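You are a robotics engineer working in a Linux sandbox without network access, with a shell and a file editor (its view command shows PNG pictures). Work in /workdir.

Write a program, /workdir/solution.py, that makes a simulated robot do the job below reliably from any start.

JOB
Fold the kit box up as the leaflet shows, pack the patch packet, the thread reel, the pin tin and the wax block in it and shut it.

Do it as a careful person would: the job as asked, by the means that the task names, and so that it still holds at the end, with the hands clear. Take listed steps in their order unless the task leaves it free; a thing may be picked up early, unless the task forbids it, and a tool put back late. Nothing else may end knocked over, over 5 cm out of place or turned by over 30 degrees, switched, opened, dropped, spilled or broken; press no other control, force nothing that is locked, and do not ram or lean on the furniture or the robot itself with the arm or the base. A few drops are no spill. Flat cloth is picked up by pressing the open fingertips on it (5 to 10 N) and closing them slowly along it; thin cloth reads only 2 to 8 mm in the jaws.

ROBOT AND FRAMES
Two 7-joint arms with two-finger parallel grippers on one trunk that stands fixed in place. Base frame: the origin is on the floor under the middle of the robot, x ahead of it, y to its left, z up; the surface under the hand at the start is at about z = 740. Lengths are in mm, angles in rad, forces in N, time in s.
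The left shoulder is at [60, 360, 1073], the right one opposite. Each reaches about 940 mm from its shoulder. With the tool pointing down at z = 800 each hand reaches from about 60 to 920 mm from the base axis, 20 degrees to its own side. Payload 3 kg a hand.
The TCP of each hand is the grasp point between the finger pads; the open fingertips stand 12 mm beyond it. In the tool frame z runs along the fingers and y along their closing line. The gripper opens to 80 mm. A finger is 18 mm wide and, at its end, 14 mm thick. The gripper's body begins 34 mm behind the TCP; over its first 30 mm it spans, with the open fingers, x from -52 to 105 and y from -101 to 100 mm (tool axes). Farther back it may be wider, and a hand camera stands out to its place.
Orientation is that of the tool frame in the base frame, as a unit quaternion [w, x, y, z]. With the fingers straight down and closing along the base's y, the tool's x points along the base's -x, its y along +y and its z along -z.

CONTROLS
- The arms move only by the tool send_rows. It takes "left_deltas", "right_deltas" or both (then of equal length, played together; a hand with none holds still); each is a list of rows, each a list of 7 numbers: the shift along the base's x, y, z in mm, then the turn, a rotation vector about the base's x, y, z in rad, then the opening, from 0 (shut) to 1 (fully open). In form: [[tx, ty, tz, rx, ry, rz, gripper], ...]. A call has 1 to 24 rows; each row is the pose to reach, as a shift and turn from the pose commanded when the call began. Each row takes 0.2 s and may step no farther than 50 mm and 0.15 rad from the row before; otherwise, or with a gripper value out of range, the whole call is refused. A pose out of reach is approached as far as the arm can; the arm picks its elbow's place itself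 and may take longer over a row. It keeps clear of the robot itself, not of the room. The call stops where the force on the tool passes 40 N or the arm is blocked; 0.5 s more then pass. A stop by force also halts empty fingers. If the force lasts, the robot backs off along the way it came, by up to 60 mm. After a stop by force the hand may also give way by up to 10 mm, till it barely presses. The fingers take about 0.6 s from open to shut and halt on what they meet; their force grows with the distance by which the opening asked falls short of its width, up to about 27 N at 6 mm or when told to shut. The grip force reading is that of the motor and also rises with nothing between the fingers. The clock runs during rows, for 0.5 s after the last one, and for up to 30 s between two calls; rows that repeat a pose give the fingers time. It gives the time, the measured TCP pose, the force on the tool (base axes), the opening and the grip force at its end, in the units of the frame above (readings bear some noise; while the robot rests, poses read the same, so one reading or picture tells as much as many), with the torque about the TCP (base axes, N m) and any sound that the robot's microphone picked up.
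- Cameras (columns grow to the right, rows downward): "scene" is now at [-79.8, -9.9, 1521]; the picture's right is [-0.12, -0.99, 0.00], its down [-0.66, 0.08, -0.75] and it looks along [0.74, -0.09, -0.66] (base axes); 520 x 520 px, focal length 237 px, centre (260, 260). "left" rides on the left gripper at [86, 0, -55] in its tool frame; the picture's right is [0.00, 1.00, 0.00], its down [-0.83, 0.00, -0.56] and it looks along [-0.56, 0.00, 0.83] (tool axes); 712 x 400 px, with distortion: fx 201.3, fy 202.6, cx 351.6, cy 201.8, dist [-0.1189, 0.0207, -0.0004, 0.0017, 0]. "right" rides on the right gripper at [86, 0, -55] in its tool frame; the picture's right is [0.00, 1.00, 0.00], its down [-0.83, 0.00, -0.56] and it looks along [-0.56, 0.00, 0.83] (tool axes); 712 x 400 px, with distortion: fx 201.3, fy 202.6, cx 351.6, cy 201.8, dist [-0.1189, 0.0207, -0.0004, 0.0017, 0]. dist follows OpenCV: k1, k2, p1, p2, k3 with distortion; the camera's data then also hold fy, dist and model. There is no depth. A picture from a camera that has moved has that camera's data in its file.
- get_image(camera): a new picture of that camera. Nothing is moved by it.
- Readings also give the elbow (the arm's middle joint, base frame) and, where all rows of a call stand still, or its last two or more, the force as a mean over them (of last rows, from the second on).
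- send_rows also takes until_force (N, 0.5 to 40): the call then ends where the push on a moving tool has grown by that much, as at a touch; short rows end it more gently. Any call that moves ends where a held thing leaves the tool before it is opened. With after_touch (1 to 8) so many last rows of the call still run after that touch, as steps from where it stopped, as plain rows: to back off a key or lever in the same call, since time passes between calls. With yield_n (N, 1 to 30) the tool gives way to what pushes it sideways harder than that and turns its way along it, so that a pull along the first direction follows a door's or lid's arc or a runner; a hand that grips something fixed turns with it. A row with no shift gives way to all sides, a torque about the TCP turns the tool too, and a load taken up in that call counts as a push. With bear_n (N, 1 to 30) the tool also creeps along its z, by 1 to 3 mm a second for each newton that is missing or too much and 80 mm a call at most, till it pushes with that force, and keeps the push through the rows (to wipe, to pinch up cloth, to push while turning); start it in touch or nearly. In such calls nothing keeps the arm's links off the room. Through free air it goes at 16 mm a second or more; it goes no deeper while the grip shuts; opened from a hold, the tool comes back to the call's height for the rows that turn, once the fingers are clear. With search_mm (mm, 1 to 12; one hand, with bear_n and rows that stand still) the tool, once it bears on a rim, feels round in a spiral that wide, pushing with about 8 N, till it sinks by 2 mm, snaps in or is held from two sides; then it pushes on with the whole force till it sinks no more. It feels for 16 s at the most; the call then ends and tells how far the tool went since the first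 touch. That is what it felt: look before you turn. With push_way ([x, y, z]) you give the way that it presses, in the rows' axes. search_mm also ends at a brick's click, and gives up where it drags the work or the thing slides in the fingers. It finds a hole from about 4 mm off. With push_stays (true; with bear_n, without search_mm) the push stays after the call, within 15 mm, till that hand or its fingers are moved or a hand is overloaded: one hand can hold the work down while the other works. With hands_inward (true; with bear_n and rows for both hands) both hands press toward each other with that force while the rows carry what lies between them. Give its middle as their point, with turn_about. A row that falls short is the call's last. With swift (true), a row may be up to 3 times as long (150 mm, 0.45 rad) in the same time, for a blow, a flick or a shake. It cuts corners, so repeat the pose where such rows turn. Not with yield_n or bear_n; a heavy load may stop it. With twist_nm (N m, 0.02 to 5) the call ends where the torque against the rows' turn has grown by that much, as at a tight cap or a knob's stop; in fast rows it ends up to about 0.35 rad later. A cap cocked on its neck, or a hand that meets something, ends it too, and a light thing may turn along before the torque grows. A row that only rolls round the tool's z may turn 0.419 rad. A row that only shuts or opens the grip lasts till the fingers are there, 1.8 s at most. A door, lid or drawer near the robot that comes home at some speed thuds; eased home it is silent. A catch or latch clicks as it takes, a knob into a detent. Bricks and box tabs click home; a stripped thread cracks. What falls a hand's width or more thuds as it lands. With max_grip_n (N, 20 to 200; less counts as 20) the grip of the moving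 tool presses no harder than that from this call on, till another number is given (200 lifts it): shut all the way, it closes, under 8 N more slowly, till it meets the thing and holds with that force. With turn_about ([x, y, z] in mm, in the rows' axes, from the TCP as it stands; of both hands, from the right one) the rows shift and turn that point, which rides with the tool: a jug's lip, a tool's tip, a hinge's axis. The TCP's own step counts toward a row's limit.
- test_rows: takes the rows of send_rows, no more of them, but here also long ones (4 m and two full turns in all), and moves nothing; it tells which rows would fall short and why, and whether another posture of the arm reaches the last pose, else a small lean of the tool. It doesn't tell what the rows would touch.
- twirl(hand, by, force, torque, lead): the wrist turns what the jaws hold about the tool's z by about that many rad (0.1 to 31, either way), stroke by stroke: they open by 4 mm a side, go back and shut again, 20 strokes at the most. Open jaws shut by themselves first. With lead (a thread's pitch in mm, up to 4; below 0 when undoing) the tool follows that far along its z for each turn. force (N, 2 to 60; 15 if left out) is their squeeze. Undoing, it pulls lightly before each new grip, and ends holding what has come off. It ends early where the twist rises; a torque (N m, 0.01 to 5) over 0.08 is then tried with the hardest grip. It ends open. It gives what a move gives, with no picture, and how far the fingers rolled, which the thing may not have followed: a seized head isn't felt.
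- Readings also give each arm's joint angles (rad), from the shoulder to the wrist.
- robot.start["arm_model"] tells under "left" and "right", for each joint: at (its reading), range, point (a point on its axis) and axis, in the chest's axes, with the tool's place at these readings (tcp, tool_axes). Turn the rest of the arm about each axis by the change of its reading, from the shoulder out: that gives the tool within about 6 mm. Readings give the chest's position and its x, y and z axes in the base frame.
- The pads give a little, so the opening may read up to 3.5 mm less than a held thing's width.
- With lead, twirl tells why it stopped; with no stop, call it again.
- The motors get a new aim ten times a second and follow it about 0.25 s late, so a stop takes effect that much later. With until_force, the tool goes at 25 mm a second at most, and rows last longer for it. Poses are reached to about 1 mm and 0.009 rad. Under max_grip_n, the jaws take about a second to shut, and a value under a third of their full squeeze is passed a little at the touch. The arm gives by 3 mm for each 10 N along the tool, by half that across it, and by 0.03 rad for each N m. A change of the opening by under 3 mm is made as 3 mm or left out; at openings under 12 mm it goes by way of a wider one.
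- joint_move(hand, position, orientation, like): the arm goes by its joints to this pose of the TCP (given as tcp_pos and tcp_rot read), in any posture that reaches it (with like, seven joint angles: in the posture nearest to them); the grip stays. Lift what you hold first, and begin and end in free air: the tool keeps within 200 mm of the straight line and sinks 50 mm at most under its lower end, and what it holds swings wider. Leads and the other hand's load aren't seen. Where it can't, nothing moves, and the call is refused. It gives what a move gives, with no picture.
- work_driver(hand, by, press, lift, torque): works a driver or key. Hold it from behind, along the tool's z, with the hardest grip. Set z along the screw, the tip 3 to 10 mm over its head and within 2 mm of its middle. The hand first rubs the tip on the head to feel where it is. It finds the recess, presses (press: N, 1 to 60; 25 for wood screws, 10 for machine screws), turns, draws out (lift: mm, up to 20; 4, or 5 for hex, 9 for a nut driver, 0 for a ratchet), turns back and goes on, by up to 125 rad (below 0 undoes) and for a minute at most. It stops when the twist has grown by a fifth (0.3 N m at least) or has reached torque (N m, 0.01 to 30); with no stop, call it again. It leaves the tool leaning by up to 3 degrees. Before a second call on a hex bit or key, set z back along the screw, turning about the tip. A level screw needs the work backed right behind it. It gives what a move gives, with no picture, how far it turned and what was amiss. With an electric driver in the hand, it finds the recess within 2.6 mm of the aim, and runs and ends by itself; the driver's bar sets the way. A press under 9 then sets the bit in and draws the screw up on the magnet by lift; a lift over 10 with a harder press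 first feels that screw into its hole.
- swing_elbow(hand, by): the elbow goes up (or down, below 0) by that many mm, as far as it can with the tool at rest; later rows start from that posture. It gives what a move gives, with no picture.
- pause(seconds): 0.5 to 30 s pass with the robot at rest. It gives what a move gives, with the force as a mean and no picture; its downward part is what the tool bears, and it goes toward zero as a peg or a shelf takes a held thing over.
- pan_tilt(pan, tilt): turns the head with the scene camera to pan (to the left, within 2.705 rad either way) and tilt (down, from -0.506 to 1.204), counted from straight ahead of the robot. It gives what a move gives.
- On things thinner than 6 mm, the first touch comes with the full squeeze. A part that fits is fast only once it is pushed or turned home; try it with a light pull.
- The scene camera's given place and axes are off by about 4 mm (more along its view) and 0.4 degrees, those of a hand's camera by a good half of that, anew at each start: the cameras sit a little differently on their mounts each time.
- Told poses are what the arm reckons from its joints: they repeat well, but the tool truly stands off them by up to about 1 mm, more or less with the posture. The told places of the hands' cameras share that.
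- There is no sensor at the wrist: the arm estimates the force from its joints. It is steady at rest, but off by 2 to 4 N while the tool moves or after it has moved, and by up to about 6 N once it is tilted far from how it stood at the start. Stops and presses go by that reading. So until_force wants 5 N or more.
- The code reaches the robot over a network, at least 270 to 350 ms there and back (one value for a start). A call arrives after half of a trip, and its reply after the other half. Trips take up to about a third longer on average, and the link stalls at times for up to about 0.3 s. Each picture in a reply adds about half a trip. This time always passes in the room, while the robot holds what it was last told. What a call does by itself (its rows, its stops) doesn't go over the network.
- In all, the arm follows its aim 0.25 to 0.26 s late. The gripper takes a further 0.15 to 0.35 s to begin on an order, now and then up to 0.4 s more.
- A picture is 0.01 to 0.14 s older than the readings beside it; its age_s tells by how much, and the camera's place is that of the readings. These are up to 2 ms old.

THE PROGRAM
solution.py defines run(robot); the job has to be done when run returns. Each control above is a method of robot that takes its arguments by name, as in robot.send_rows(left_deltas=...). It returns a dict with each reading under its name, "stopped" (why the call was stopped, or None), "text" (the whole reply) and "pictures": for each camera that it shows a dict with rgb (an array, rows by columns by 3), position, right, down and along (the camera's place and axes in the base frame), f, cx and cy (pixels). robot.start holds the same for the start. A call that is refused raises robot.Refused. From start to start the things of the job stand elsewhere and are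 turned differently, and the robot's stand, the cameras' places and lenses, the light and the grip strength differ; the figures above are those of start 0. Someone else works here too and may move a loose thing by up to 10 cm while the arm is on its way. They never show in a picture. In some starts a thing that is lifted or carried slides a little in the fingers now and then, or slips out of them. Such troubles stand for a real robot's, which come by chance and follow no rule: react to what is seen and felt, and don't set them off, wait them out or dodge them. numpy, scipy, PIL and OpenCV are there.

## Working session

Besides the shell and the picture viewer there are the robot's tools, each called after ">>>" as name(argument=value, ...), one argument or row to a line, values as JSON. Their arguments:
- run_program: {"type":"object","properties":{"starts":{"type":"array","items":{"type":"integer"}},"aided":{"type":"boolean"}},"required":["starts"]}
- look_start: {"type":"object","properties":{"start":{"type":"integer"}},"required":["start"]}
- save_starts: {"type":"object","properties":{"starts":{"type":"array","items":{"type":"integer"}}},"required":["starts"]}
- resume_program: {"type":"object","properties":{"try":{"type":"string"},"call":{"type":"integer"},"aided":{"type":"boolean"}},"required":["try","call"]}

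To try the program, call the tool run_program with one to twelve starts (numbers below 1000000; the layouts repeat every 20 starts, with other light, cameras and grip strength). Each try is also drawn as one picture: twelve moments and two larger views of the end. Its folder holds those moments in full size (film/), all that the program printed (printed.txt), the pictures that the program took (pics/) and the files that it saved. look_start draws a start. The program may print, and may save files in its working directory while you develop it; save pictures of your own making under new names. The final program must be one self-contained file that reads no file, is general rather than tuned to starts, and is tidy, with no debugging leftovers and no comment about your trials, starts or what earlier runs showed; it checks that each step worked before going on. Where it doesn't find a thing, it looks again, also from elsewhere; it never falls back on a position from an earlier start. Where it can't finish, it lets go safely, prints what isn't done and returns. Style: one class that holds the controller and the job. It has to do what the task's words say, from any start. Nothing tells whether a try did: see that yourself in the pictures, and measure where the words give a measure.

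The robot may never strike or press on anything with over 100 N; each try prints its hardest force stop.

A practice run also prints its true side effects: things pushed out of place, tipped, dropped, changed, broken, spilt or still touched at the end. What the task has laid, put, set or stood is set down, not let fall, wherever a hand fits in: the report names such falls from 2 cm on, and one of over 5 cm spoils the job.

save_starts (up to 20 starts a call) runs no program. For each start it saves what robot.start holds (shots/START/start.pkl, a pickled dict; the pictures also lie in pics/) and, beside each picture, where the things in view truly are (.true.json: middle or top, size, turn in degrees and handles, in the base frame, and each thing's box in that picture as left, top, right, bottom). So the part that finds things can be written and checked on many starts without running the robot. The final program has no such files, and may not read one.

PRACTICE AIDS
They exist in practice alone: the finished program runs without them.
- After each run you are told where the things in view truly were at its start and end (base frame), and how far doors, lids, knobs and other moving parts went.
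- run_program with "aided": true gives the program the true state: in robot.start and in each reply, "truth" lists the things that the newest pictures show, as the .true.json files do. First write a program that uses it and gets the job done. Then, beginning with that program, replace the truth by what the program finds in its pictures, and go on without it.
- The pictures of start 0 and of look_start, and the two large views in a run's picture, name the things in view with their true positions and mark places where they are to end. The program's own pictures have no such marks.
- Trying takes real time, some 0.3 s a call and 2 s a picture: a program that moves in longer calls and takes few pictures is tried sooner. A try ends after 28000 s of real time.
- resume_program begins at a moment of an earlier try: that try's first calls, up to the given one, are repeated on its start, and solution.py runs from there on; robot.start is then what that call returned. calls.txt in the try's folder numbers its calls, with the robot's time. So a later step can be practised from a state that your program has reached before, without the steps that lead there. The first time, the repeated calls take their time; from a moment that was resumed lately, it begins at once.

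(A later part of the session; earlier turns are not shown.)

```bash
cd /workdir && sed -n 860,1180p main.py
```

```text
            raise RuntimeError(f'the {name} does not lie still')
        self.move({L: [self.gripping(place, grip, self.ground(place))]}, 5, until_force=10)
        if self.reply['stopped']:
            raise RuntimeError(f'the fingers meet something at the {name}')
        self.gripped[L] = name
        self.set_jaws(L, 0, max_grip_n=20)
        self.check_grip(grip)
        seat = self.seat(self.view(L), name, grip)[0] if upright else None
        self.move({L: [self.gripping(place, grip, CARRY, 0)]}, 5)
        self.check_grip(grip)
        return grip, seat

    def check_grip(self, grip):
        if not -6 < self.reply['left_width'] - grip.width < 4:
            raise RuntimeError(f'the {self.gripped[L]} is not in the fingers')

    def lower(self, place, grip, floor=0):
        """Lower the held thing till it stands; returns how far above the floor that is."""
        self.check_grip(grip)
        self.move({L: [self.gripping(place, grip, floor, 0)]}, 4, until_force=8)
        self.check_grip(grip)
        return self.aim[L][2] - self.gripping(place, grip, floor)[2]

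    def release(self, place, grip):
        self.things[self.gripped[L]] = np.array(place, float)
        self.set_jaws(L, grip.width + 6)
        self.gripped[L] = None
        self.move({L: [self.changed(self.aim[L], rise=55)]}, 12)

    def carry(self, name, grip, place):
        """Carry the held thing to over a place, on a straight or bowed way where it can stay low."""
        start, points = self.things[name], self.obstacles(name, self.things)
        radius = max(np.hypot(*THINGS[name]['solid'][:, :2].T).max(), grip.width / 2 + 26) + 20
        shift, shares = place[:2] - start[:2], np.linspace(0, 1, 21)[:, None]
        across = way(np.degrees(np.arctan2(shift[0], -shift[1]))) * sin(180 * shares)
        routes = []
        for bow in (0, -50, 50, -100, 100, -150, 150):
            poses = np.linspace(self.gripping(start, grip, 0, 0), self.gripping(place, grip, 0, 0), len(shares))
            poses[:, :2] += bow * across
            near = np.linalg.norm(points[:, None, :2] - (start[:2] + shares * shift + bow * across), axis=2) < radius
            heights = maximum_filter1d(np.max(near * (points[:, 2:] - TABLE), axis=0), 3) + CARRY
            poses[:, 2] += heights
            if not bow or all(self.reaches(L, pose, WRIST_FARTHEST) for pose in poses):
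                routes.append((heights.mean() + abs(bow) / 25, poses))
        self.move({L: list(min(routes, key=lambda route: route[0])[1])}, 25, 5)
        self.check_grip(grip)

    def in_the_way(self, points, margin=14):
        """Whether any of these points lies where the box or the fingers at work on it will go."""
        blank = (-138, 138, -191, 328)
        zones = [(between(self.box, FRONT_STATION, share), blank) for share in np.linspace(0, 1, 14)]
        zones += [(self.box, (0, 185, -65, 65)), (FRONT_STATION, (-195, 195, -150, 65)),
                  (FRONT_STATION, (-5, 40, -285, 0)), (BACK_STATION, (-130, 130, -130, 390))]
        for place, (x0, x1, y0, y1) in zones:
            x, y, _ = local(points, place).T
            if np.any((x > x0 - margin) & (x < x1 + margin) & (y > y0 - margin) & (y < y1 + margin)):
                return True
        return False

    def parking(self, name, grip):
        """A place near by for the thing, out of the way and easy to take it from."""
        start, points = self.things[name], self.obstacles(name, self.things)
        rim = edge_points(THINGS[name]['solid'], 15)
        spots = [(x, y) for x in range(380, 781, 20) for y in range(0, 481, 20)]
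        spots.sort(key=lambda spot: np.hypot(*(spot - start[:2])))
        free = [other for other in self.unpacked() if other != name and self.choose_grip(other, False, self.but(name))]
        for room, others in ((30, free), (12, free), (12, [])):
            for spot in spots:
                for yaw in start[2] + np.array([0, 30, -30, 60, -60, 90, -90]):
                    place = np.array([*spot, yaw])
                    outline = placed(rim, place)
                    cells = ((outline[:, :2] - BENCH[::2]) / 5).astype(int)
                    pose, things = self.gripping(place, grip), {**self.things, name: place}
                    if (sample(self.bare, cells[None]).min() > room and not self.in_the_way(outline, 24)
                            and np.linalg.norm(points[:, None, :2] - outline[::3, :2], axis=2).min() > room + 10
                            and self.reaches(L, pose) and self.clearance(pose, points) > room / 2
                            and self.choose_grip(name, True, things, 6)
                            and all(self.choose_grip(other, False, things) for other in others)):
                        return place
        raise RuntimeError(f'there is no room to put the {name} aside')

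    def but(self, name):
        return {other: place for other, place in self.things.items() if other != name}

    def unpacked(self):
        return [name for name in THINGS if name not in self.things or not self.in_box(self.things[name])]

    def put_aside(self, name):
        """Move a thing to a better place; first its neighbour, if that keeps the hand from it."""
        for other in self.unpacked():
            if (other != name and not self.choose_grip(name, False)
                    and self.choose_grip(name, False, self.but(other)) and self.choose_grip(other, False)):
                self.put_aside(other)
        grip, _ = self.pick(name, upright=False)
        place = self.parking(name, grip)
        self.carry(name, grip, place)
        self.lower(place, grip)
        self.release(place, grip)

    def clear_table(self):
        """Put aside what lies in the way of the folding."""
        for _ in range(4):
            self.survey(THINGS)
            names = [name for name, place in self.things.items()
                     if self.in_the_way(placed(edge_points(THINGS[name]['solid']), place))]
            if not names:
                return
            for name in names:
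                self.put_aside(name)
        raise RuntimeError(f'the {names[0]} stays in the way')

    def stow(self, name, grip, seat):
        """Carry the held thing over the front wall and set it down in its slot."""
        x, y, last_y = THINGS[name]['slot']

        def slot(y):
            return np.array([*placed((x, y, 0), self.box)[:2], self.box[2] + 270 - grip.azimuth])

        def over(y, height=OVER_WALL):
            return self.gripping(slot(y), grip, height, 0)

        def take_back(y, trouble):
            back = [] if y == BEFORE_BOX else [over(y, OVER_WALL + 50), over(BEFORE_BOX, OVER_WALL + 50)]
            self.move({L: back + [self.gripping(self.things[name], grip, OVER_WALL, 0)]}, 25, 5)
            raise RuntimeError(f'the {name} {trouble}')

        self.carry(name, grip, slot(BEFORE_BOX))
        for halt in (BEFORE_BOX, min(y, 0)):
            self.fly(L, [over(halt)], 25)
            self.check_grip(grip)
            view = self.view(L)
            now, level = self.seat(view, name, grip)
            slid = now - seat
            if not level or abs(slid) > 15:
                take_back(halt, 'has slid in the fingers')
        held = placed(THINGS[name]['solid'], slot(halt - slid), OVER_WALL)
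        try:
            self.find_box_in({**view, 'seen': view['seen'] & (1 - self.outline(view, [held], grow=12))})
        except RuntimeError:
            take_back(halt, 'is not seen over the box')
        y += slid
        self.fly(L, [over(y)], 25)
        floor = max(2 * MID, IN_BOX - grip.gap)
        height = self.lower(slot(y), grip, floor)
        for _ in range(2):
            if height > 9:      # it stands on a wall or on its neighbour
                y += -5 * np.sign(y - slid) if height > 32 else -3
                self.move({L: [self.changed(self.aim[L], rise=6), over(y, floor + height + 6)]}, 4)
                height = self.lower(slot(y), grip, floor)
        if height > 32:
            take_back(y, 'does not go in')
        self.move({L: [over(last_y + slid, floor + height + 0.5)]}, 4, until_force=8)
        self.release(slot(last_y), grip)

    def pack(self, name):
        """Put a thing into the box, unless it lies in it already."""
        self.rest(R)
        self.rise(L, 160)
        self.fly(L, [self.at(L, 0, -120, 290, 0)])
        self.look(L)
        self.survey([other for other in THINGS if other == name or other in self.unpacked()])
        if self.in_box(self.things[name]):
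            return
        if not self.choose_grip(name, True, margin=2):
            self.put_aside(name)
        self.stow(name, *self.pick(name, upright=True))
        self.travel(L, self.at(L, 0, 0, 150, 270, 80))
        if not (self.find_thing([self.look(L)], name, around(self.box, 130)) and self.in_box(self.things[name])):
            raise RuntimeError(f'the {name} is not seen in the box')

    # ---- Ways to fold ----

    def lift_edge(self, hand, panel, spot, azimuth):
        """Break a flat panel's crease in: bear on its cut edge with a finger's back and swing it up."""
        out, crease, length = EDGES[panel]
        other = OTHER[hand]
        pinning = self.aim[other].copy()
        against = np.array([*(turn([0, 0, self.box[2]])[:2, :2] @ out), 0, 0, 0, 0, 0])
        corner = (0, -FINGER * out @ way(azimuth - 90), TIP[2])

        def edge(angle, bite, z=0):
            rise = length * sin(angle)
            return self.at(hand, *(out * (crease + length * cos(angle) - bite) + spot), z + rise,
                           azimuth, 0, out * min(12, 1.3 * rise), corner)

        # A first stroke leaves the edge a little up, where the finger gets a surer hold of it.
        swing = [(0, bite) for bite in np.arange(-4.5, 3.1, 1.5)] + [
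            (1, 5), (2, 8), (3.5, 10), (6, 12), (9, 12), (13, 12), (18, 12), (24, 12), (30, 12), (36, 11),
            (42, 10), (48, 8), (54, 6), (60, 4)]
        self.travel(hand, edge(0, -12, 90), edge(0, -12, 14))
        self.move({hand: [edge(0, -8, 6)]}, 10)
        self.move({hand: [edge(0, -6, z) for z in (4, 2.5, 1.6, 1, 0.5, 0, -0.5, -1, -1.4)]})
        skim = np.clip(self.measured(hand)[2] - TIP[2] - TABLE, -1, 1) + SKIM
        for stroke in (swing[:-5], swing):
            self.move({hand: [edge(0, -6, skim)] * 2}, 1.5)
            shares = [max(0, bite - 3) / 2 for _, bite in stroke]
            self.move({hand: [edge(angle, bite - share, skim) for (angle, bite), share in zip(stroke, shares)],
                       other: [pinning + against * share for share in shares]}, turn_step=8.4)
            top = stroke[-1][0]
            self.move({hand: [edge(top, 0), edge(top, -5), edge(0, -10, length * sin(top))], other: [pinning]}, 12)
        self.travel(hand, self.at(hand, *(out * (crease + length + 25) + spot), 130, azimuth))
        self.check(hand, panel, (0, 60), (LIFTED, 60))

    def push_over(self, hand, panel, spot, azimuth, top, seconds=0, lean=(0, 0), face=FINGER):
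        """Fold a raised panel far past upright, since it springs back by nearly half."""
        out, crease, length = EDGES[panel]
        radius = length - 8.5

        def finger(distance, z, share=0):
            return self.at(hand, *(out * (crease + distance + face) + spot), z, azimuth, 0, np.multiply(lean, share))

        def pushing(angle, off=0):
            share = np.clip(angle / 60 - 1, 0, 1)
            if angle <= 90:
                return finger(length * cos(angle) + MID * sin(angle) + off,
                              max(5, MID + length * sin(angle) - 9.5), share)
            return finger(radius * cos(angle) + MID * sin(angle), MID + radius * sin(angle) - MID * cos(angle), share)

        first = np.clip(self.fold[panel] - 14, 15, 75)
        self.travel(hand, self.changed(pushing(first, 12), 90), self.changed(pushing(first, 12), rise=9))
        slow = 12 if top > 150 else 3
        self.move({hand: [pushing(first, 7)] + [pushing(angle) for angle in np.arange(top - 18, first, -7)[::-1]]
                   + [pushing(angle) for angle in np.linspace(top - 16, top, slow)]}, 8)
        if seconds:
            self.robot.pause(seconds=seconds)
        self.move({hand: [pushing(angle) for angle in np.arange(top, 90, -10)]
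                   + [finger(25, radius), finger(45, radius), finger(45, 90)]}, 14)
        self.travel(hand, finger(45, 130))

    def slide_box(self, hand, x, y, azimuth, station, play):
        """Slide the box to a station by an upright panel that the hand has pinched."""
        start, first = self.box, self.aim[hand][3]
        poses = []
        for share in np.linspace(0, 1, 12):
            place = between(start, station, share)
            poses.append(self.at(hand, x, y, 23, azimuth, place=place))
            poses[-1][3] = first + place[2] - start[2]
        self.move({hand: poses}, 15, 4)
        self.box = np.array(station, float)
        self.set_jaws(hand, play)
        self.gripped[hand] = None
        self.rise(hand, 130)
        self.look(hand)
        if np.abs(self.box - station)[:2].max() > 30 or abs(wrap(self.box[2] - station[2])) > 8:
            raise RuntimeError('the box has not come along')

    def swing_ear(self, side, end, top):
        """Fold a side's ear at the front (-1) or back (1) end with the flank of the left fingers."""
        s = SIGN[side]
        flip = 90 - 90 * s + 90 * (end + 1)

        def flank(angle, z=17, off=0):
            along, outward = np.array([-s * sin(angle), end * cos(angle)]), np.array([s * cos(angle), end * sin(angle)])
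            held = np.clip(angle, -25, 140)
            half = 9 * cos(angle - held) + FINGER * abs(sin(angle - held))
            pose = self.at(L, *((s * 88, end * EAR_Y) + 44 * along + (MID + half + off) * outward), z,
                           flip + s * end * 60)
            pose[3] += s * end * (held - 60)
            return pose

        first = np.clip(self.fold[f'{side} {"front" if end < 0 else "back"} ear'], -45, 60)
        self.travel(L, flank(first, HOVER, 20))
        self.move({L: [flank(first, off=20)]}, 25)
        self.move({L: [flank(first, off=6)] + [flank(angle) for angle in np.arange(top, first, -7)[::-1]]}, 7)
        self.move({L: [flank(angle) for angle in np.linspace(top, 78, 11)] + [flank(78, off=10), flank(78, 85, 10)]}, 25)

    def nudge_side(self, side):
        """Push a side back upright; folding its ear has drawn it out."""
        s = SIGN[side]

        def beside(gap, z):
            return self.at(L, s * (88 + FINGER + gap), -50, z, 90 - 180 * s)

        self.fly(L, [beside(25, 85), beside(25, 36), beside(10, 36)], 25)
        self.move({L: [beside(-2.5, 36)] * 2}, 2)
        self.move({L: [beside(15, 36), beside(15, HOVER)]}, 25)

    def lock_tabs(self, x):
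        """Bring the inner wall's tabs over their slots with the left jaws and press them home with the palm."""
        def astride(y, z, opening):
            return self.at(L, x, y, z, 0, opening)

        def press(opening, *depths):
            self.set_jaws(L, opening)
            for depth in depths:
                z = self.measured(L)[2] - TIP[2] - TABLE - depth
                self.move({L: [astride(-EAR_Y - depth / 4, z, opening)] * 2}, 2, until_force=40)
            self.move({L: [astride(-EAR_Y, 13, opening)]}, 4)

        self.move({L: [astride(y, 13, opening) for y, opening in np.linspace((-71, 28), (-EAR_Y, 8), 8)]})
        self.set_jaws(L, 0, max_grip_n=200)
        press(14, 10, 14)
        # Shut jaws would hold the wall fast by friction; set to about its thickness, they only guide it.
        for play in (-0.1, -0.7, -1, -0.4, -1.3, -0.8, 0.1, -1.6, -0.5, -1.1):
            if self.clicks < 2:
                press(FRONT_THICKNESS + play, 12, 14, 15.5)
                press(14, 10, 14)
        self.set_jaws(L, 40)
        self.travel(L, astride(-60, 150, 80))
        if not self.clicks:
            raise RuntimeError('the tabs have not clicked in')

    def lid_pose(self, wall, lid, bite=1, distance=38):
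        """The right hand behind the lid at these two angles, its tip so far from the lid's crease."""
        crease, length = (FLOOR_Y, MID) + WALL * way(wall), LID + MID
        lean = np.clip(172 - wall - lid, -3, 45)
        if wall + lid + lean < 90:
            y, z = crease + (length - bite) * way(wall + lid) - (length - distance) * way(90 - lean)
        else:
            y, z = crease + distance * way(wall + lid) + (MID - bite) * way(wall + lid - 90)
        return self.at(R, 0, y, z, 90, 0, (0, lean), TIP_CORNER)

    def press_front(self):
        """Hold the tray down by its front wall, with the left hand leaning out of the lid's way."""
        self.travel(R, self.at(R, 0, 400, 200, 90, 0, (0, 20)))
        self.travel(L, self.at(L, 0, -40 - self.fold['lid'], 200, 270, 80))
        self.look(L)
        self.pin(L, 0, -81, 270, 0, (0, -43), z=55, force=14)

    def lid_path(self):
        """The right hand's poses from behind the leaning lid to where it holds the back wall upright."""
```

```bash
cd /workdir && sed -n 1180,1441p main.py
```

```text
        """The right hand's poses from behind the leaning lid to where it holds the back wall upright."""
        walls = np.arange(90, np.clip(self.fold['back wall'] - 15, 15, 70) - 1, -5)[::-1]
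        if self.fold['lid']:
            return [self.lid_pose(wall, self.fold['lid']) for wall in walls]
        return [self.lid_pose(wall, 0, 0, 130 - 2 * max(0, wall - 70)) for wall in walls]

    def stand_lid(self):
        self.travel(R, self.at(R, 0, 330, 170, 90, 0, (0, 30)), self.at(R, 0, 330, 60, 90, 0, (0, 45), TIP_CORNER))
        self.move({R: self.lid_path()}, 20)
        self.move({R: [self.lid_pose(90, self.fold['lid'] + 2)]}, 10)

    # ---- The steps ----

    def turn_box(self):
        """Raise the right side and slide the box by it to where both arms reach it."""
        right_works = (self.box[2] % 360 > 172 and self.reaches(L, self.at(L, -20, -105, 3, 180))
                       and self.reaches(R, self.at(R, 165, 55, 0, 90)))
        hand, end = (R, 1) if right_works else (L, -1)
        if self.fold['right side'] < LIFTED:
            self.set_up(hand, (165, 45 * end, 90 * end), -25, -45 * end, 180)
            self.lift_edge(hand, 'right side', (0, 45 * end), 90 * end)
        self.set_up(hand, (165, 55 * end, 90 * end), -20, -105 * end, 180, 80)
        self.push_over(hand, 'right side', (0, 55 * end), 90 * end, 100)
        self.check(hand, 'right side', (0, 90), (30, 90))

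        def astride(share, z=22):
            return self.at(hand, SIDE_X + 16 * share, 55 * end, z, 90 * end, 80 * share)

        self.fly(hand, [astride(1, 90), astride(1)], 25)
        self.gripped[hand] = 'right side'
        self.move({hand: [astride(share) for share in np.linspace(1, 0, 8)]})
        if not 0.5 < self.set_jaws(hand, 0) < 6:
            raise RuntimeError('the right side is not in the fingers')
        self.rest(OTHER[hand])
        self.slide_box(hand, SIDE_X, 55 * end, 90 * end, FRONT_STATION, 80)
        self.rest(hand)

    def fold_side(self, side):
        panel, s = side + ' side', SIGN[side]
        if self.fold[panel] < LIFTED:
            self.set_up(L, (165 * s, -45, 270), -25 * s, 45, 0)
            self.lift_edge(L, panel, (0, -45), 270)
        self.set_up(L, (145 * s, -55, 270), 0, 105, 0, 80)
        again = self.fold[panel] > 70
        self.push_over(L, panel, (0, -55), 270, 170 if again else 164, 25 if again else 15, (0, -6))
        self.fold.update({side + ' front ear': -36, side + ' back ear': -36})
        self.check(L, panel, (0, 120), (88, 104))

    def fold_ear(self, side, end):
        panel = f'{side} {"front" if end < 0 else "back"} ear'
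        if end < 0:
            self.set_up(L, (60 * SIGN[side], -90, 270), 0, 165, 0, 80)
        else:
            self.set_up(L, (60 * SIGN[side], 40, 270), 0, 305, 90, 80, (0, 8))
        self.swing_ear(side, end, (162 if end < 0 else 165) + (6 if self.fold[panel] > 60 else 0))
        if end < 0:
            self.nudge_side(side)
        self.travel(L, self.at(L, 40 * SIGN[side], -40 if end < 0 else 90, 130, 270))
        self.fold[side + ' side'] = 90
        self.check(L, panel, (-50, 120), (78, 100))

    def fold_front(self):
        """Raise the front wall and roll its top and inner wall over the ears till the tabs click in."""
        x = 18
        self.set_up(L, (x, -220, 0), -55, 95, 180, 80)
        if self.fold['inner wall'] < LIFTED:
            self.lift_edge(L, 'inner wall', (x, 0), 0)

        def rolling(wall, roll):
            total = wall + roll
            top = (-FLOOR_Y, MID) + WALL * way(180 - wall) + 6.7 * way(180 - wall - 0.55 * roll)
            reach = 48.2 if total <= 90 else 38.2 if total <= 180 else np.interp(total, (180, 240), (24.2, 41))
            y, z = top + reach * way(180 - total) + MID * way(270 - total)
            y, z = y - (FINGER if total <= 180 else 0), max(5, z - 10) if total <= 90 else z
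            opening = 42 if total < 180 else y + 86.1
            return self.at(L, x, y - opening / 2, z, 0, opening)

        def astride(y, z, opening):
            return self.at(L, x, y, z, 0, opening)

        def righting(wall, opening, lean, rise=0):
            y, z = (-FLOOR_Y, MID + rise) + 40 * way(180 - wall) + 4.5 * way(270 - wall)
            return self.at(L, x, y, z, 0, opening, (0, -lean), (0, opening / 2, TIP[2]))

        stages = [(0, 10), (0, 30), (10, 45), (40, 50), (65, 52), (85, 55), (91, 70), (91, 89), (90, 110),
                  (90, 130), (90, 150)]
        if self.fold['front wall'] < 30:
            self.travel(L, astride(-235, 90, 42), astride(-235, 14, 42))
            self.move({L: [astride(-230, 5, 42), rolling(*stages[0])]}, 4)
        else:
            # A wall that has sprung back is stood up with the outer finger first.
            stages = stages[8:]
            self.travel(L, righting(25, 80, 28, 90), righting(25, 80, 28))
            self.move({L: [righting(wall, 80, 28) for wall in range(30, 94, 7)]
                       + [righting(93, opening, 28) for opening in (70, 60, 50, 42, 42)]}, 5)
            self.move({L: [rolling(*stages[0])]}, 3, 3)
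        self.fold.update({'front wall': 52, 'wall top': 25, 'inner wall': 77})
        for a, b in zip(stages, stages[1:]):
            self.move({L: [rolling(*angles) for angles in np.linspace(a, b, 5)[1:]]}, 5)
        self.rise(R)
        self.lock_tabs(x)
        self.fold.update({'wall top': 87, 'inner wall': 93, 'left front ear': 90, 'right front ear': 90})
        self.check(L, 'front wall', (0, 110), (82, 98))

    def draw_box_on(self):
        """Slide the box by its front wall to where both arms reach its lid."""
        self.rest(R)
        self.travel(L, self.at(L, 0, -EAR_Y, 130, 0, 40))
        self.look(L)
        self.fly(L, [self.at(L, 0, -EAR_Y, z, 0, 40) for z in (80, 22)], 20)
        self.gripped[L] = 'front wall'
        if not 5 < self.set_jaws(L, 0) < 14:
            raise RuntimeError('the front wall is not in the fingers')
        self.slide_box(L, 0, -EAR_Y, 0, BACK_STATION, 40)

    def fold_wing(self, side):
        panel, s = side + ' lid wing', SIGN[side]
        if self.fold[panel] < LIFTED:
            self.set_up(L, (151 * s, 200, 270), -30 * s, 288, 90 + 90 * s, 0, (-12 if s > 0 else 4, 0))
            self.lift_edge(L, panel, (0, 200), 270)
        self.set_up(L, (140 * s, 202, 270), 0, 308, 90, 80, (0, 10))
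        self.push_over(L, panel, (0, 202), 270, 172, 12 if self.fold[panel] > 70 else 0, (0, -10))
        self.check(L, panel, (0, 130), (88, 115))

    def fold_flap(self):
        """Crease the flap to short of square, so that it will spring against the inner wall and hold."""
        pin = (20, 165, 270, 0, (0, -15))
        if self.fold['lid flap'] < LIFTED:
            self.set_up(R, (-30, 355, 180), *pin)
            self.lift_edge(R, 'lid flap', (-30, 0), 180)
        self.set_up(R, (0, 350, 90), *pin)
        top = 142 + (2 * (72 - self.fold['lid flap']) if self.fold['lid flap'] > 55 else 0)
        self.push_over(R, 'lid flap', (0, 0), 90, top, 0, (0, 10), face=9)
        self.stand_by(L, self.aim[L])
        self.travel(R, self.at(R, 40, 250, 130, 180, 80))
        self.check(R, 'lid flap', (0, 110), (60, 100))

    def fold_back_wall(self):
        """Raise the lid by its left wing, then stand the back wall upright; it stays leaning back."""
        def on_wing(angle, opening=0, off=0):
            y, z = (FLOOR_Y, MID) + 140 * way(angle) + 21 * way(angle + 90) + off * way(angle + 52)
            return self.at(R, -LID_X, y, z, 90, opening, (0, 38 - angle))

        self.rise(L)
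        self.press_front()
        if self.fold['back wall'] < 15:
            self.fly(R, [on_wing(0, 30, 110), on_wing(0, 30, 40)])
            self.move({R: [on_wing(0, 30)]}, 10)
            self.gripped[R] = 'left lid wing'
            if not 0.5 < self.set_jaws(R, 0) < 6:
                raise RuntimeError('the wing is not in the fingers')
            self.move({R: [on_wing(angle) for angle in np.linspace(3, 60, 16)]}, 12)
            self.move({R: [on_wing(angle) for angle in np.linspace(55, 28, 6)]}, 20)
            self.set_jaws(R, 30)
            self.gripped[R] = None
            self.move({R: [on_wing(28, 30, 90)]}, 20)
            self.fold['back wall'] = 27
        self.stand_lid()
        self.robot.pause(seconds=10)
        self.move({R: self.lid_path()[::-1] + [self.at(R, 0, 330, 60, 90, 0, (0, 45), TIP_CORNER)]}, 20)
        self.travel(R, self.at(R, 0, 400, 200, 90, 0, (0, 20)))
        self.travel(L, self.at(L, -110, 40, 170, 270))
        self.check(L, 'back wall', (0, 90), (30, 90))

    def shut(self):
        """Swing the lid down, tuck its flap in behind the inner wall and press it home."""
        def tucking(y, z):
            return self.at(L, 0, y, max(z, 66), 270, 0, (0, -28), TIP_CORNER)

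        def on_flap(lid, flap, off=0):
            crease = (FLOOR_Y, MID + WALL) + LID * way(90 + lid)
            return tucking(*(crease + 29 * way(90 + lid + flap) + (MID + off) * way(lid + flap)))

        self.press_front()
        self.stand_lid()
        lids = np.linspace(self.fold['lid'] + 5, 56, 11)
        self.fold.update({'back wall': 52, 'lid': 42})      # how it springs back if it is let go
        self.move({R: [self.lid_pose(90, lid) for lid in lids]}, 4)
        self.pins[L] = False
        self.move({L: [self.at(L, 0, y, 62, 270, 0, (0, -43)) for y in (-84, -135)] + [on_flap(56, 50, 25)]}, 6)
        self.move({L: [on_flap(56, flap) for flap in range(50, 116, 5)]}, 4)
        angles = np.linspace((56, 115), (79, 108), 18)
        self.move({L: [on_flap(lid, flap) for lid, flap in angles],
                   R: [self.lid_pose(90, lid, 1.5) for lid, _ in angles]}, 8)
        if np.linalg.norm(self.force(L)) > 14:
            raise RuntimeError('the flap is caught on the front wall')
        self.move({R: [self.lid_pose(90, 80, 2.5)]})
        self.move({L: [tucking(-80, 70), tucking(-110, 77), tucking(-140, 110)]}, 5)
        self.move({R: [self.lid_pose(90, lid, bite) for lid, bite in ((85, 3), (90, 3), (92, 5))]}, 1.5)
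        self.robot.pause(seconds=10)
        self.move({R: [self.lid_pose(90, 92, bite) for bite in (-3, -20)]}, 2)
        self.rest(R)
        self.robot.pause(seconds=5)
        self.travel(L, self.at(L, 0, -90, 200, 270, 80))
        view = self.view(L)
        if sum(self.find_thing([view], name, around(self.box, 130)) for name in THINGS) > 1:
            raise RuntimeError('the lid has sprung open')
        self.fold.update({'back wall': 89, 'lid flap': 87})
        self.travel(L, self.at(L, -20, -30, 150, 180, 80), self.at(L, -20, -30, 100, 180, 80))
        self.check(L, 'lid', (0, 96), (85, 100))

    # ---- The job ----

    def let_go(self):
        """Set down or release what the hands hold, and lift them clear."""
        for hand in (L, R):
            if self.gripped[hand] in THINGS and self.set_jaws(hand, 0) > 10:
                self.move({hand: [self.changed(self.aim[hand], 2)]}, 4, until_force=8)
            if self.gripped[hand] or 4 < self.reply[hand + '_width'] < 45:
                self.set_jaws(hand, min(80, self.reply[hand + '_width'] + (8 if self.gripped[hand] in THINGS else 30)))
                self.gripped[hand] = None
            self.move({hand: [self.changed(self.aim[hand], rise=20)]}, 4, until_force=25)
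            self.pins[hand] = False
            self.rise(hand, 130)
        for hand in (L, R):
            if self.reply[hand + '_joint angles'][5] < 0:       # the wrist has flipped over
                self.rest(OTHER[hand])
                self.set_elbow_out(hand, self.resting(hand))

    def attempt(self, step, *arguments, tries=5):
        for _ in range(tries):
            try:
                step(*arguments)
                return True
            except (RuntimeError, self.robot.Refused) as trouble:
                print(f'{step.__name__} {" ".join(map(str, arguments))}: {trouble}')
                try:
                    self.let_go()
                except (RuntimeError, self.robot.Refused) as trouble:
                    print(f'letting go: {trouble}')
        return False

    def steps(self):
        return [
            ('find the box', self.find_box),
            ('set up the right camera', self.calibrate, R),
            ('set up the left camera', self.calibrate, L),
            ('clear the table', self.clear_table),
            ('turn the box', self.turn_box),
            *((f'fold the {side} side', self.fold_side, side) for side in (L, R)),
            *((f'fold the {side} front ear', self.fold_ear, side, -1) for side in (L, R)),
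            ('fold the front wall', self.fold_front),
            ('clear the way on', self.clear_table),
            ('draw the box on', self.draw_box_on),
            *((f'fold the {side} back ear', self.fold_ear, side, 1) for side in (R, L)),
            *((f'fold the {side} wing', self.fold_wing, side) for side in (L, R)),
            ('fold the flap', self.fold_flap),
            ('fold the back wall', self.fold_back_wall),
            *((f'pack the {name}', self.pack, name) for name in THINGS),
            ('shut the lid', self.shut)]

    def run(self):
        steps = self.steps()
        while steps and self.attempt(*steps[0][1:]):
            steps.pop(0)
        for hand in (R, L):
            self.attempt(self.rest, hand, tries=2)
        print('Not done: ' + ', '.join(step[0] for step in steps) if steps else 'The box is packed and shut.')


def run(robot):
    KitBoxJob(robot).run()
```

```bash
cd /workdir && cat dev.py fake.py mk.py pv.py crop.py; cat S G; ls; ls old
```

```text
# ---- development only ----
import pickle, base64, zlib, time, inspect, traceback
np.set_printoptions(precision=1, suppress=True, linewidth=250)
STATE, OPT = '@STATE@', '@OPT@'
LOG, MOV = open('log.txt', 'w'), open('moves.txt', 'w')


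def log(*a, to=(LOG, MOV)):
    for f in to:
        f.write(' '.join(' '.join(map(str, a)).replace('[ ', '[').replace('. ', ' ').replace('.]', ']').split()) + '\n'); f.flush()


def print(*a):
    log('!!', *a)


def short(n):
    return ''.join(w[0] for w in n.split()).upper()


class Spy:
    def __init__(s, robot):
        s.robot, s.start, s.Refused, s.T, s.t, s.last = robot, robot.start, robot.Refused, {}, robot.start['t'], []
        s.note(robot.start)

    def note(s, r):
        s.t = r.get('t', s.t)
        s.last = r.get('truth', s.last)
        s.T.update({t['name']: t for t in s.last})

    def __getattr__(s, name):
        def call(**k):
            r = getattr(s.robot, name)(**k)
            s.note(r)
            return r
        return call


class Dev(KitBoxJob):
    pics, states, sends, tag = [], [], [], ''

    def true(s, n):
        t = s.robot.T.get(n)
        return None if t is None else np.array([*t['centre'][:2], t['yaw']])

    def folds(s):
        return ' '.join(f"{short(t['name'][8:])}{t['now']:.0f}" for t in s.robot.last if t['name'].startswith('kit box ') and abs(t.get('now', 0)) > 2)

    def err(s, p, n, sym=360):
        t = s.true(n)
        if t is None or p is None:
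            return None
        e = p - t
        e[2] = (e[2] + sym / 2) % sym - sym / 2
        return e

    def where(s):
        return '<'.join(f'{f.function}:{f.lineno}' for f in [f for f in inspect.stack(0)[2:9] if f.function not in ('move', 'fly', 'travel', 'rise', 'attempt', 'run', 'look', 'view', 'picture', 'set_jaws')][:2])

    def send(s, rows, options):
        super().send(rows, options)
        r, o = s.reply, []
        box = s.true('kit box') if s.robot.last else s.box
        box = np.zeros(3) if box is None else box
        B = turn([0, 0, -box[2]])
        for h in (L, R):
            if h in rows or s.pins[h]:
                m = s.measured(h)
                o.append(f"{h[0]}{local(m[:3] + tool_axes(m) @ TIP, box)} e{(B @ (m - s.aim[h])[:3])} F{(B @ s.force(h)).round()} w{r[h + '_width']}")
                if h in rows and (np.abs(m - s.aim[h])[:3].max() > 12 or np.abs(m - s.aim[h])[3:6].max() > 4) and not r['stopped']:
                    log('  off', s.where(), h, (m - s.aim[h])[:6], to=[LOG])
        s.sends.append(dict(tag=s.tag, where=s.where(), t=r['t'], hands=list(rows), q={h: r[h + '_joint angles'] for h in (L, R)}, aim={h: s.aim[h].copy() for h in (L, R)},
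                            m={h: s.measured(h) for h in (L, R)}, stop=r['stopped'], now={t['name']: t.get('now') for t in s.robot.last}))
        log(f"{r['t']:.1f}", s.where(), *o, r['stopped'] or '', r.get('heard') or '', '|', box, s.folds(), to=[MOV])
        if r['stopped'] or r.get('heard'):
            log('  ', f"{r['t']:.1f}", s.where(), (r['stopped'] or '')[:60], r.get('heard') or '', to=[LOG])

    def stand_by(s, hand, pose):
        t = s.robot.t
        super().stand_by(hand, pose)
        log('  stand_by', hand, f'{s.robot.t - t:.1f}s elbow {s.elbow_out(hand):.0f}', np.array(s.reply[hand + '_joint angles']), (s.measured(hand) - s.aim[hand])[:6], s.reply['stopped'] or '', to=[MOV])

    def pin(s, hand, *a, **k):
        super().pin(hand, *a, **k)
        log(f'  elb {s.elbow_out(L):.0f}/{s.elbow_out(R):.0f}', to=[MOV])

    def state(s):
        return pickle.dumps({k: v for k, v in s.__dict__.items() if k not in ('robot', 'reply', 'bare', 'clutter')})

    def picture(s, camera):
        p = super().picture(camera)
        s.pics.append(dict(cam=camera, tag=s.tag, where=s.where(), position=p['position'], state=s.state(), T=dict(s.robot.T), seen=[t['name'] for t in s.robot.last],
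                           reply={k: v for k, v in s.reply.items() if k not in ('pictures', 'text', 'truth')}))
        return p

    def fit(s, *a, **k):
        r = super().fit(*a, **k)
        s.share = r[1]
        return r

    def fit_box(s, view, place, *a):
        ok = super().fit_box(view, place, *a)
        e = s.err(s.box, 'kit box')
        bad = not ok or (e is not None and (np.abs(e[:2]).max() > 3 or abs(e[2]) > 1.5))
        log(f'  p{len(s.pics) - 1} box', e if e is not None else s.box, f'{s.share:.2f}', '' if ok else 'NOFIT', to=(LOG, MOV) if bad else [MOV])
        if OPT.get('trust') and e is not None and s.mount[L].any() and (not ok or np.abs(e).max() > 3):
            s.box, ok = s.true('kit box'), True
        return ok

    def angle(s, view, panel, *a):
        seen, t = super().angle(view, panel, *a), s.robot.T.get('kit box ' + panel, {}).get('now')
        if panel == 'inner wall' and t is not None:
            t = round(t + s.robot.T['kit box wall top']['now'], 1)
        log(f'  p{len(s.pics) - 1} {short(panel)} {seen:.0f}/{t}')
        if OPT.get('trust') and t is not None:
            seen = s.fold[panel] = t
        return seen

    def fit_thing(s, view, name, place, *a):
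        r = super().fit_thing(view, name, place, *a)
        log(f'  p{len(s.pics) - 1} {name} fit', s.err(r[0], name, THINGS[name]['symmetry']), f'{r[1]:.2f}', to=[MOV])
        return r

    def find_thing(s, views, name, *a):
        ok = super().find_thing(views, name, *a)
        e = s.err(s.things.get(name), name, THINGS[name]['symmetry'])
        bad = not ok or (e is not None and (np.abs(e[:2]).max() > 3 or (abs(e[2]) > 6 and name[0] == 'p')))
        log(f'  p{len(s.pics) - 1} {name}', s.things.get(name), e, '' if ok else 'NOT SEEN', to=(LOG, MOV) if bad else [MOV])
        return ok

    def seat(s, view, name, grip):
        r, t, m = super().seat(view, name, grip), s.robot.T.get(name), s.measured(L)
        log(f'  p{len(s.pics) - 1} seat {r[0]:.1f} {s.share:.2f}', '' if t is None else (np.array(t['centre']) - m[:3]) @ tool_axes(m), '' if t is None else t['tilt'])
        return r

    def attempt(s, step, *a, **k):
        s.tag = step.__name__ + ' ' + ' '.join(map(str, a))
        s.states.append(dict(tag=s.tag, t=s.robot.t, index=s.index, state=s.state(), more=dict(bare=s.bare, clutter=s.clutter)))
        pickle.dump(s.states, open('states.pkl', 'wb'))
        if s.index == OPT.get('stop'):
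            raise SystemExit
        log(f'#{s.index} t={s.robot.t:.0f} {s.tag}')
        ok = super().attempt(step, *a, **{**k, **OPT.get('attempt', {})})
        s.index += 1
        if step.__name__ == 'calibrate':
            log('   mount', s.mount[a[0]], s.err(s.box, 'kit box'), f'{s.share:.2f}')
        elif step.__name__ == 'pack' and s.robot.last:
            log('  ', *[f"{n[:3]}{local((*t['centre'][:2], t['centre'][2]), s.true('kit box'))} y{wrap(t['yaw'] - s.true('kit box')[2]):.0f} t{t['tilt']}" for n, t in s.robot.T.items() if n in THINGS and s.in_box(t['centre'])])
        elif step.__name__ != 'rest':
            log('  ', s.true('kit box') if s.robot.last else s.box, s.folds())
        pickle.dump(s.pics, open('pics.pkl', 'wb'))
        return ok

    index = 0

    def steps(s):
        return super().steps()[s.index:]


def run(robot):
    job = Dev(Spy(robot))
    if STATE:
        job.__dict__.update(pickle.loads(zlib.decompress(base64.b64decode(STATE))))
    try:
        exec(OPT.get('code', 'job.run()'), {**globals(), 'job': job, 'self': job})
    except SystemExit:
        pass
    except Exception:
        LOG.write(''.join(traceback.format_exc().splitlines(True)[-9:]))
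    pickle.dump(job.pics, open('pics.pkl', 'wb'))
    pickle.dump(job.sends, open('sends.pkl', 'wb'))
    LOG.flush()
"""offline dry run of main.py: reach and clearances"""
import sys,numpy as np,pickle,kin,inspect
from scipy.spatial.transform import Rotation as Rot
from main import *
from col import truth
np.set_printoptions(precision=0,suppress=True,linewidth=200)
W=pickle.load(open('world.pkl','rb'))
class Fake:
    class Refused(Exception): pass
    def __init__(s,start):
        d=pickle.load(open(f'shots/{start}/start.pkl','rb')); s.q={h:np.array(d[h+'_joint angles']) for h in(L,R)}; s.g={L:80,R:80}
        s.f={L:0,R:0}; s.p={h:d[h+'_tcp_pos'] for h in s.q}; s.r={h:d[h+'_tcp_rot'] for h in s.q}; s.t=0; s.calls=0; s.start=s.reply()
    def reply(s):
        r={'stopped':None,'heard':'click, click'}
        for h in s.q: r.update({h+'_tcp_pos':s.p[h],h+'_tcp_rot':s.r[h],h+'_width':s.g[h],h+'_contact_force':[0,0,s.f[h]],h+'_joint angles':s.q[h]})
        return r
    def pause(s,seconds): s.t+=seconds; return s.reply()
class J(KitBoxJob):
    def setup(s,start):
        s.T=truth(start); s.W=W[start]; s.rep={}; s.tp=lambda n:np.array([*s.T[n]['centre'][:2],s.T[n]['yaw']]); s.tag=''
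    def send(s,rows,options):
        rb=s.robot; n=len(next(iter(rows.values()))); rb.t+=.2*n+.9; rb.calls+=1
        fr=[f for f in inspect.stack(0)[1:8] if f.function not in('move','fly','travel','rise','attempt','run','<module>','one')]
        key=(s.tag,' '.join(f'{f.function}:{f.lineno}' for f in fr[:2])); w=s.rep.setdefault(key,[99,99,0,9,9,99,99])
        pass
        for i in range(n):
            for h in rows:
                v=rows[h][i]; rb.q[h],e,m=kin.ik(h,rb.q[h],v[:3],tool_axes(v)); rb.g[h]=v[6]
                w[2]=max(w[2],e); w[3]=min(w[3],m); w[4]=min(w[4],rb.q[h][5])
                if s.gripped[h] and v[6]<1: rb.g[h]={'front wall':9}.get(s.gripped[h],s.grip[1] if s.gripped[h] in THINGS else 2.7)
            if i%2==0 or i==n-1:
                a=kin.spheres(L,rb.q[L],rb.g[L]); b=kin.spheres(R,rb.q[R],rb.g[R])
                w[0]=min(w[0],kin.gap(np.vstack(a[:2]),np.vstack(b[:2]))); w[1]=min(w[1],kin.gap(a[2],np.vstack(b)),kin.gap(b[2],np.vstack(a)))
                al=np.vstack([a[0],a[2],b[0],b[2]]); P=local(al[:,:3],s.W['leaflet']); 
                d=np.maximum.reduce([-P[:,0]*cos(27)+P[:,2]*sin(27),np.abs(P[:,1])-212,P[:,2]-265,P[:,0]-193])-al[:,3]; w[5]=min(w[5],d.min())
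                if s.things:
                    tp=np.vstack([edge_points(placed(THINGS[t]['solid'],p)) for t,p in s.things.items() if t not in (s.gripped[L],s.target)]+[s.clutter])
                    for h in rows: w[6]=min(w[6],s.clearance(np.r_[rows[h][i][:6],rb.g[h]],tp))
        for h in rows:
            v=rows[h][-1]; x=Rot.from_matrix(tool_axes(v)).as_quat(); rb.p[h]=v[:3].copy(); rb.r[h]=[x[3],*x[:3]]; rb.f[h]=0
            if s.pins[h]: rb.f[h]=20
        s.reply=rb.reply(); s.aim.update({h:p[-1].copy() for h,p in rows.items()})
    target=None; grip=(0,0)
    def choose_grip(s,*a,**k):
        g=super().choose_grip(*a,**k)
        if g and inspect.stack(0)[1].function=='pick': s.grip=g; s.target=a[0]
        return g
    def view(s,c): s.robot.t+=.6; s.robot.calls+=1; return {'seen':1}
    def look(s,c): s.view(c)
    def check(s,c,panel,scan,good): s.view(c); s.fold[panel]=min(good[0]+11,sum(good)/2)
    def find_box(s):
        for h in(L,R): s.rest(h)
        s.box=s.tp('kit box')
    def fit(s,model,values,*a): return np.array(values),1
    def find_leaflet(s,v): s.leaflet=s.W['leaflet']
    def map_table(s,v): s.bare=s.W['bare']; s.clutter=s.W['clutter']
    now=None
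    def release(s,place,grip):
        n=s.gripped[L]; super().release(place,grip); s.now[n]=s.things[n].copy()
        if not s.in_box(place): s.note+=f' {n} {s.tp(n)}->{s.now[n]} grip{grip}'
    def seat(s,*a): return 0,True
    def find_box_in(s,v): pass
    def outline(s,*a,**k): return 0
    def stand_by(s,hand,pose):
        pose,side=s.aside(hand,pose),np.sign(SHOULDER[hand][1]); s.travel(hand,pose)
        x,y,_=pose[:3]-SHOULDER[hand]; like=np.array([*ELBOW_OUT,side*np.radians(pose[3]-s.wrist_middle(hand,pose))]); like[0]-=side*np.arctan2(y,x)
        for _ in range(5): like=kin.ik(hand,like,pose[:3],tool_axes(pose))[0]
        s.robot.q[hand]=like
    def elbow_out(s,h): return 50
    def find_thing(s,v,name,area):
        if s.now is None: s.now={n:s.tp(n) for n in THINGS}
        s.things[name]=s.now[name].copy(); return not s.tag.startswith('shut')
    def fit_thing(s,v,name,place,height=0): return place,1
    def attempt(s,step,*a,tries=3):
        s.tag=step.__name__+' '+' '.join(map(str,a)); s.target=None; return super().attempt(step,*a,tries=1)
def one(start):
    rb=Fake(start); j=J(rb); j.setup(start); j.note=''; j.run(); o=[f'== {start} t={rb.t:.0f} calls={rb.calls} {j.note}']
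    for (tag,where),w in j.rep.items():
        b=[f'{n} {v:.2g}' for n,v,bad in zip(('hands','arms','ikerr','lim','q6','leaf','things'),w,(w[0]<12,w[1]<-3,w[2]>1,w[3]<.08,w[4]<.05,w[5]<10,w[6]<4)) if bad]
        if b: o.append(f'   {tag} [{where}] '+', '.join(b))
    return '\n'.join(o)
if __name__=='__main__':
    import multiprocessing as mp
    S=[int(a) for a in sys.argv[1:]] or range(20)
    for o in mp.Pool(4).imap(one,S): print(o)
"""mk.py [trust] [stop=N] [tries=N] [from=RUN:INDEX] [code=FILE] -> solution.py (dev build)"""
import sys,glob,pickle,base64,zlib
opt={}; state=''
for a in sys.argv[1:]:
    k,_,v=a.partition('=')
    if k=='trust': opt[k]=1
    elif k=='stop': opt[k]=int(v)
    elif k=='tries': opt['attempt']={'tries':int(v)}
    elif k=='code': opt[k]=open(v).read()
    elif k=='from':
        run,i=v.split(':'); d=glob.glob(f'runs/{run}*')[0]; S=[s for s in pickle.load(open(d+'/states.pkl','rb')) if s['index']==int(i)][0]
        st={**pickle.loads(S['state']),**S['more'],'index':int(i)}; state=base64.b64encode(zlib.compress(pickle.dumps(st))).decode()
        call=[l.split() for l in open(d+'/calls.txt')]; c=min(call,key=lambda l:abs(float(l[1])-S['t']))
        print('resume',d[5:],'call',c,S['tag'],S['t'])
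m=open('main.py').read(); m=m[:m.index('def run(robot)')]
open('solution.py','w').write(m+open('dev.py').read().replace("'@STATE@'",repr(state)).replace("'@OPT@'",repr(opt)))
"""pv.py run picks [cols] [scale] [w]: program's pictures (undistorted) with the believed model; also a loader"""
import sys,glob,pickle,json,numpy as np,cv2,ov,ds
from main import *
def load(run):
    d=glob.glob(f'runs/{run}*')[0]; P=pickle.load(open(d+'/pics.pkl','rb')); fs=[f for f in sorted(glob.glob(d+'/pics/*.png'),key=lambda f:int(f.split('/')[-1].split('_')[0])) if '/000_' not in f]
    meta=[json.load(open(f[:-4]+'.json')) for f in fs]; k=0
    for p in P:
        for i in range(k,len(fs)):
            if fs[i].endswith(p['cam']+'.png') and np.allclose(meta[i]['position'],p['position'],atol=.06): p['file']=fs[i]; k=i+1; break
        p['run']=d[5:8]
    return P
def job(p,cls=KitBoxJob):
    c=ds.load(p['file']); j=cls(ds.Rb({**p['reply'],'pictures':{p['cam']:c}})); j.__dict__.update(pickle.loads(p['state'])); return j,c
def tbox(p): t=p['T']['kit box']; return np.array([*t['centre'][:2],t['yaw']])
if __name__=='__main__':
    a=sys.argv; P=load(a[1]); cols=int(a[3]) if len(a)>3 else 3; sc=float(a[4]) if len(a)>4 else .55; ims=[]
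    for i in map(int,a[2].split(',')):
        p=P[i]; j,c=job(p); v=j.view(p['cam']); im=cv2.convertScaleAbs(ov.undist(c,p['cam']),alpha=1.25)
        if len(a)>5: ov.wire(im,v,j.box_solids())
        im=cv2.resize(im[:560,130:970] if p['cam']!='scene' else np.pad(im[110:670],((0,0),(30,30),(0,0))),None,fx=sc,fy=sc,interpolation=cv2.INTER_AREA); cv2.putText(im,f"{i} {p['tag']}",(5,14),0,.45,(0,0,255),1); ims.append(im)
    while len(ims)%cols: ims.append(ims[0]*0)
    cv2.imwrite('v/a.png',np.vstack([np.hstack(ims[i:i+cols]) for i in range(0,len(ims),cols)]))
"""crop.py name run:i ... : zoomed crops round a thing"""
import sys,pv,ov,numpy as np,cv2
from main import *
ims=[]
for a in sys.argv[2:]:
    r,i=a.split(':'); p=pv.load(r)[int(i)]; j,c=pv.job(p); v=j.view(p['cam']); im=ov.undist(c,p['cam'])
    t=np.array(p['T'][sys.argv[1]]['centre']); u=j.project(v,t)[0]; h=int(60*300/((t-v['position'])@v['told'][1][2]))
    im=cv2.getRectSubPix(im,(2*h,2*h),tuple(map(float,u))); im=cv2.resize(im,(200,200),interpolation=cv2.INTER_CUBIC); cv2.putText(im,a[4:],(3,12),0,.4,(0,0,255),1); ims.append(im)
while len(ims)%6: ims.append(ims[0]*0)
cv2.imwrite('v/a.png',np.vstack([np.hstack(ims[i:i+6]) for i in range(0,len(ims),6)]))
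#!/bin/bash
# S run : troubles of all starts of a run
for d in /workdir/runs/${1}_*; do echo -n "$(basename $d): "; python3 - $d <<'P'
import sys,re
step='';o=[]
for l in open(sys.argv[1]+'/log.txt'):
    l=l.strip()
    if l.startswith('#'): step=l.split()[0]; continue
    m=re.match(r'p\d+ [A-Z]+ (-?\d+)/(-?[\d.]+)',l)
    if m and abs(float(m[1])-float(m[2]))<5: continue
    if m or l.startswith('!!') or 'NOFIT' in l or 'NOT SEEN' in l and step!='#22' or 'limit' in l or 'blocked' in l or 'Error' in l or ' box [' in l or 'thud' in l:
        o.append(step+' '+l[:110])
print(' ; '.join(o))
P
done
#!/bin/bash
# G [run] : log ; G run from to : moves between patterns
d=$(ls -d /workdir/runs/${1}* | tail -1)
if [ -z "$2" ]; then cut -c1-200 $d/log.txt | sed 's/<<module>:1//; s/ (the readings are from after the stop)//; s/; the commanded pose is now the measured one//' | awk '{printf "%s%s", (/^#|^!!|Trace|File|Error/ ? "\n" : " ; "), $0}'; echo
else sed -n "/$2/,/${3:-zzzz}/p" $d/moves.txt | sed 's/<<module>:1//; s/ (the readings are from after the stop)//; s/; the commanded pose is now the measured one//; s/\[ /[/g; s/ \]/]/g' | python3 -c "
import sys,re
last={}; lb=None
for l in sys.stdin:
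    l=l.rstrip()
    if ' | ' in l or l.endswith('|'):
        a,b=l.rsplit('|',1); m=re.match(r' *(\[.*?\])(.*)',b); box,rest=(m[1],m[2]) if m else ('',b); o=[]
        if box!=lb: o.append(box); lb=box
        for k,v in re.findall(r'([A-Z]+)(-?\d+)',rest):
            if k not in last or abs(last[k]-int(v))>1: o.append(k+v); last[k]=int(v)
        a=re.sub(r'(?<=\d)\.\d(?=[ \]])','',a) if '${R:-}' else a
        a=re.sub(r'<\w+:\d+','',a)
        l=a+'| '+' '.join(o)
    print(l[:220])
"; fi
G
L
S
blk.py
blk2.py
blk3.py
bundle.py
c1.py
c2.py
cal.py
col.py
crop.py
dev.py
ds.py
eg.py
fake.py
fl.py
ih.py
kin.py
lf.py
lk.py
m.py
main.py
mk.py
mp.py
mv.py
old
ov.py
pics
pv.py
q.py
rect.py
rl.py
runs
shots
solution.py
start0
sw.py
sw2.py
t1.py
t2.py
ta.py
tc.py
th.py
ts.py
tv.py
v
world.pkl
base.py
core.py
dev037.py
dev038.py
e1.py
e2.py
fake.py
fall.py
geo.py
main_v0.py
main_v1.py
main_v2.py
main_v3.py
main_v4.py
main_v5.py
main_v6.py
main_v7.py
main_v8.py
ops.py
sn.py
srch.py
tab.py
tabl.py
```

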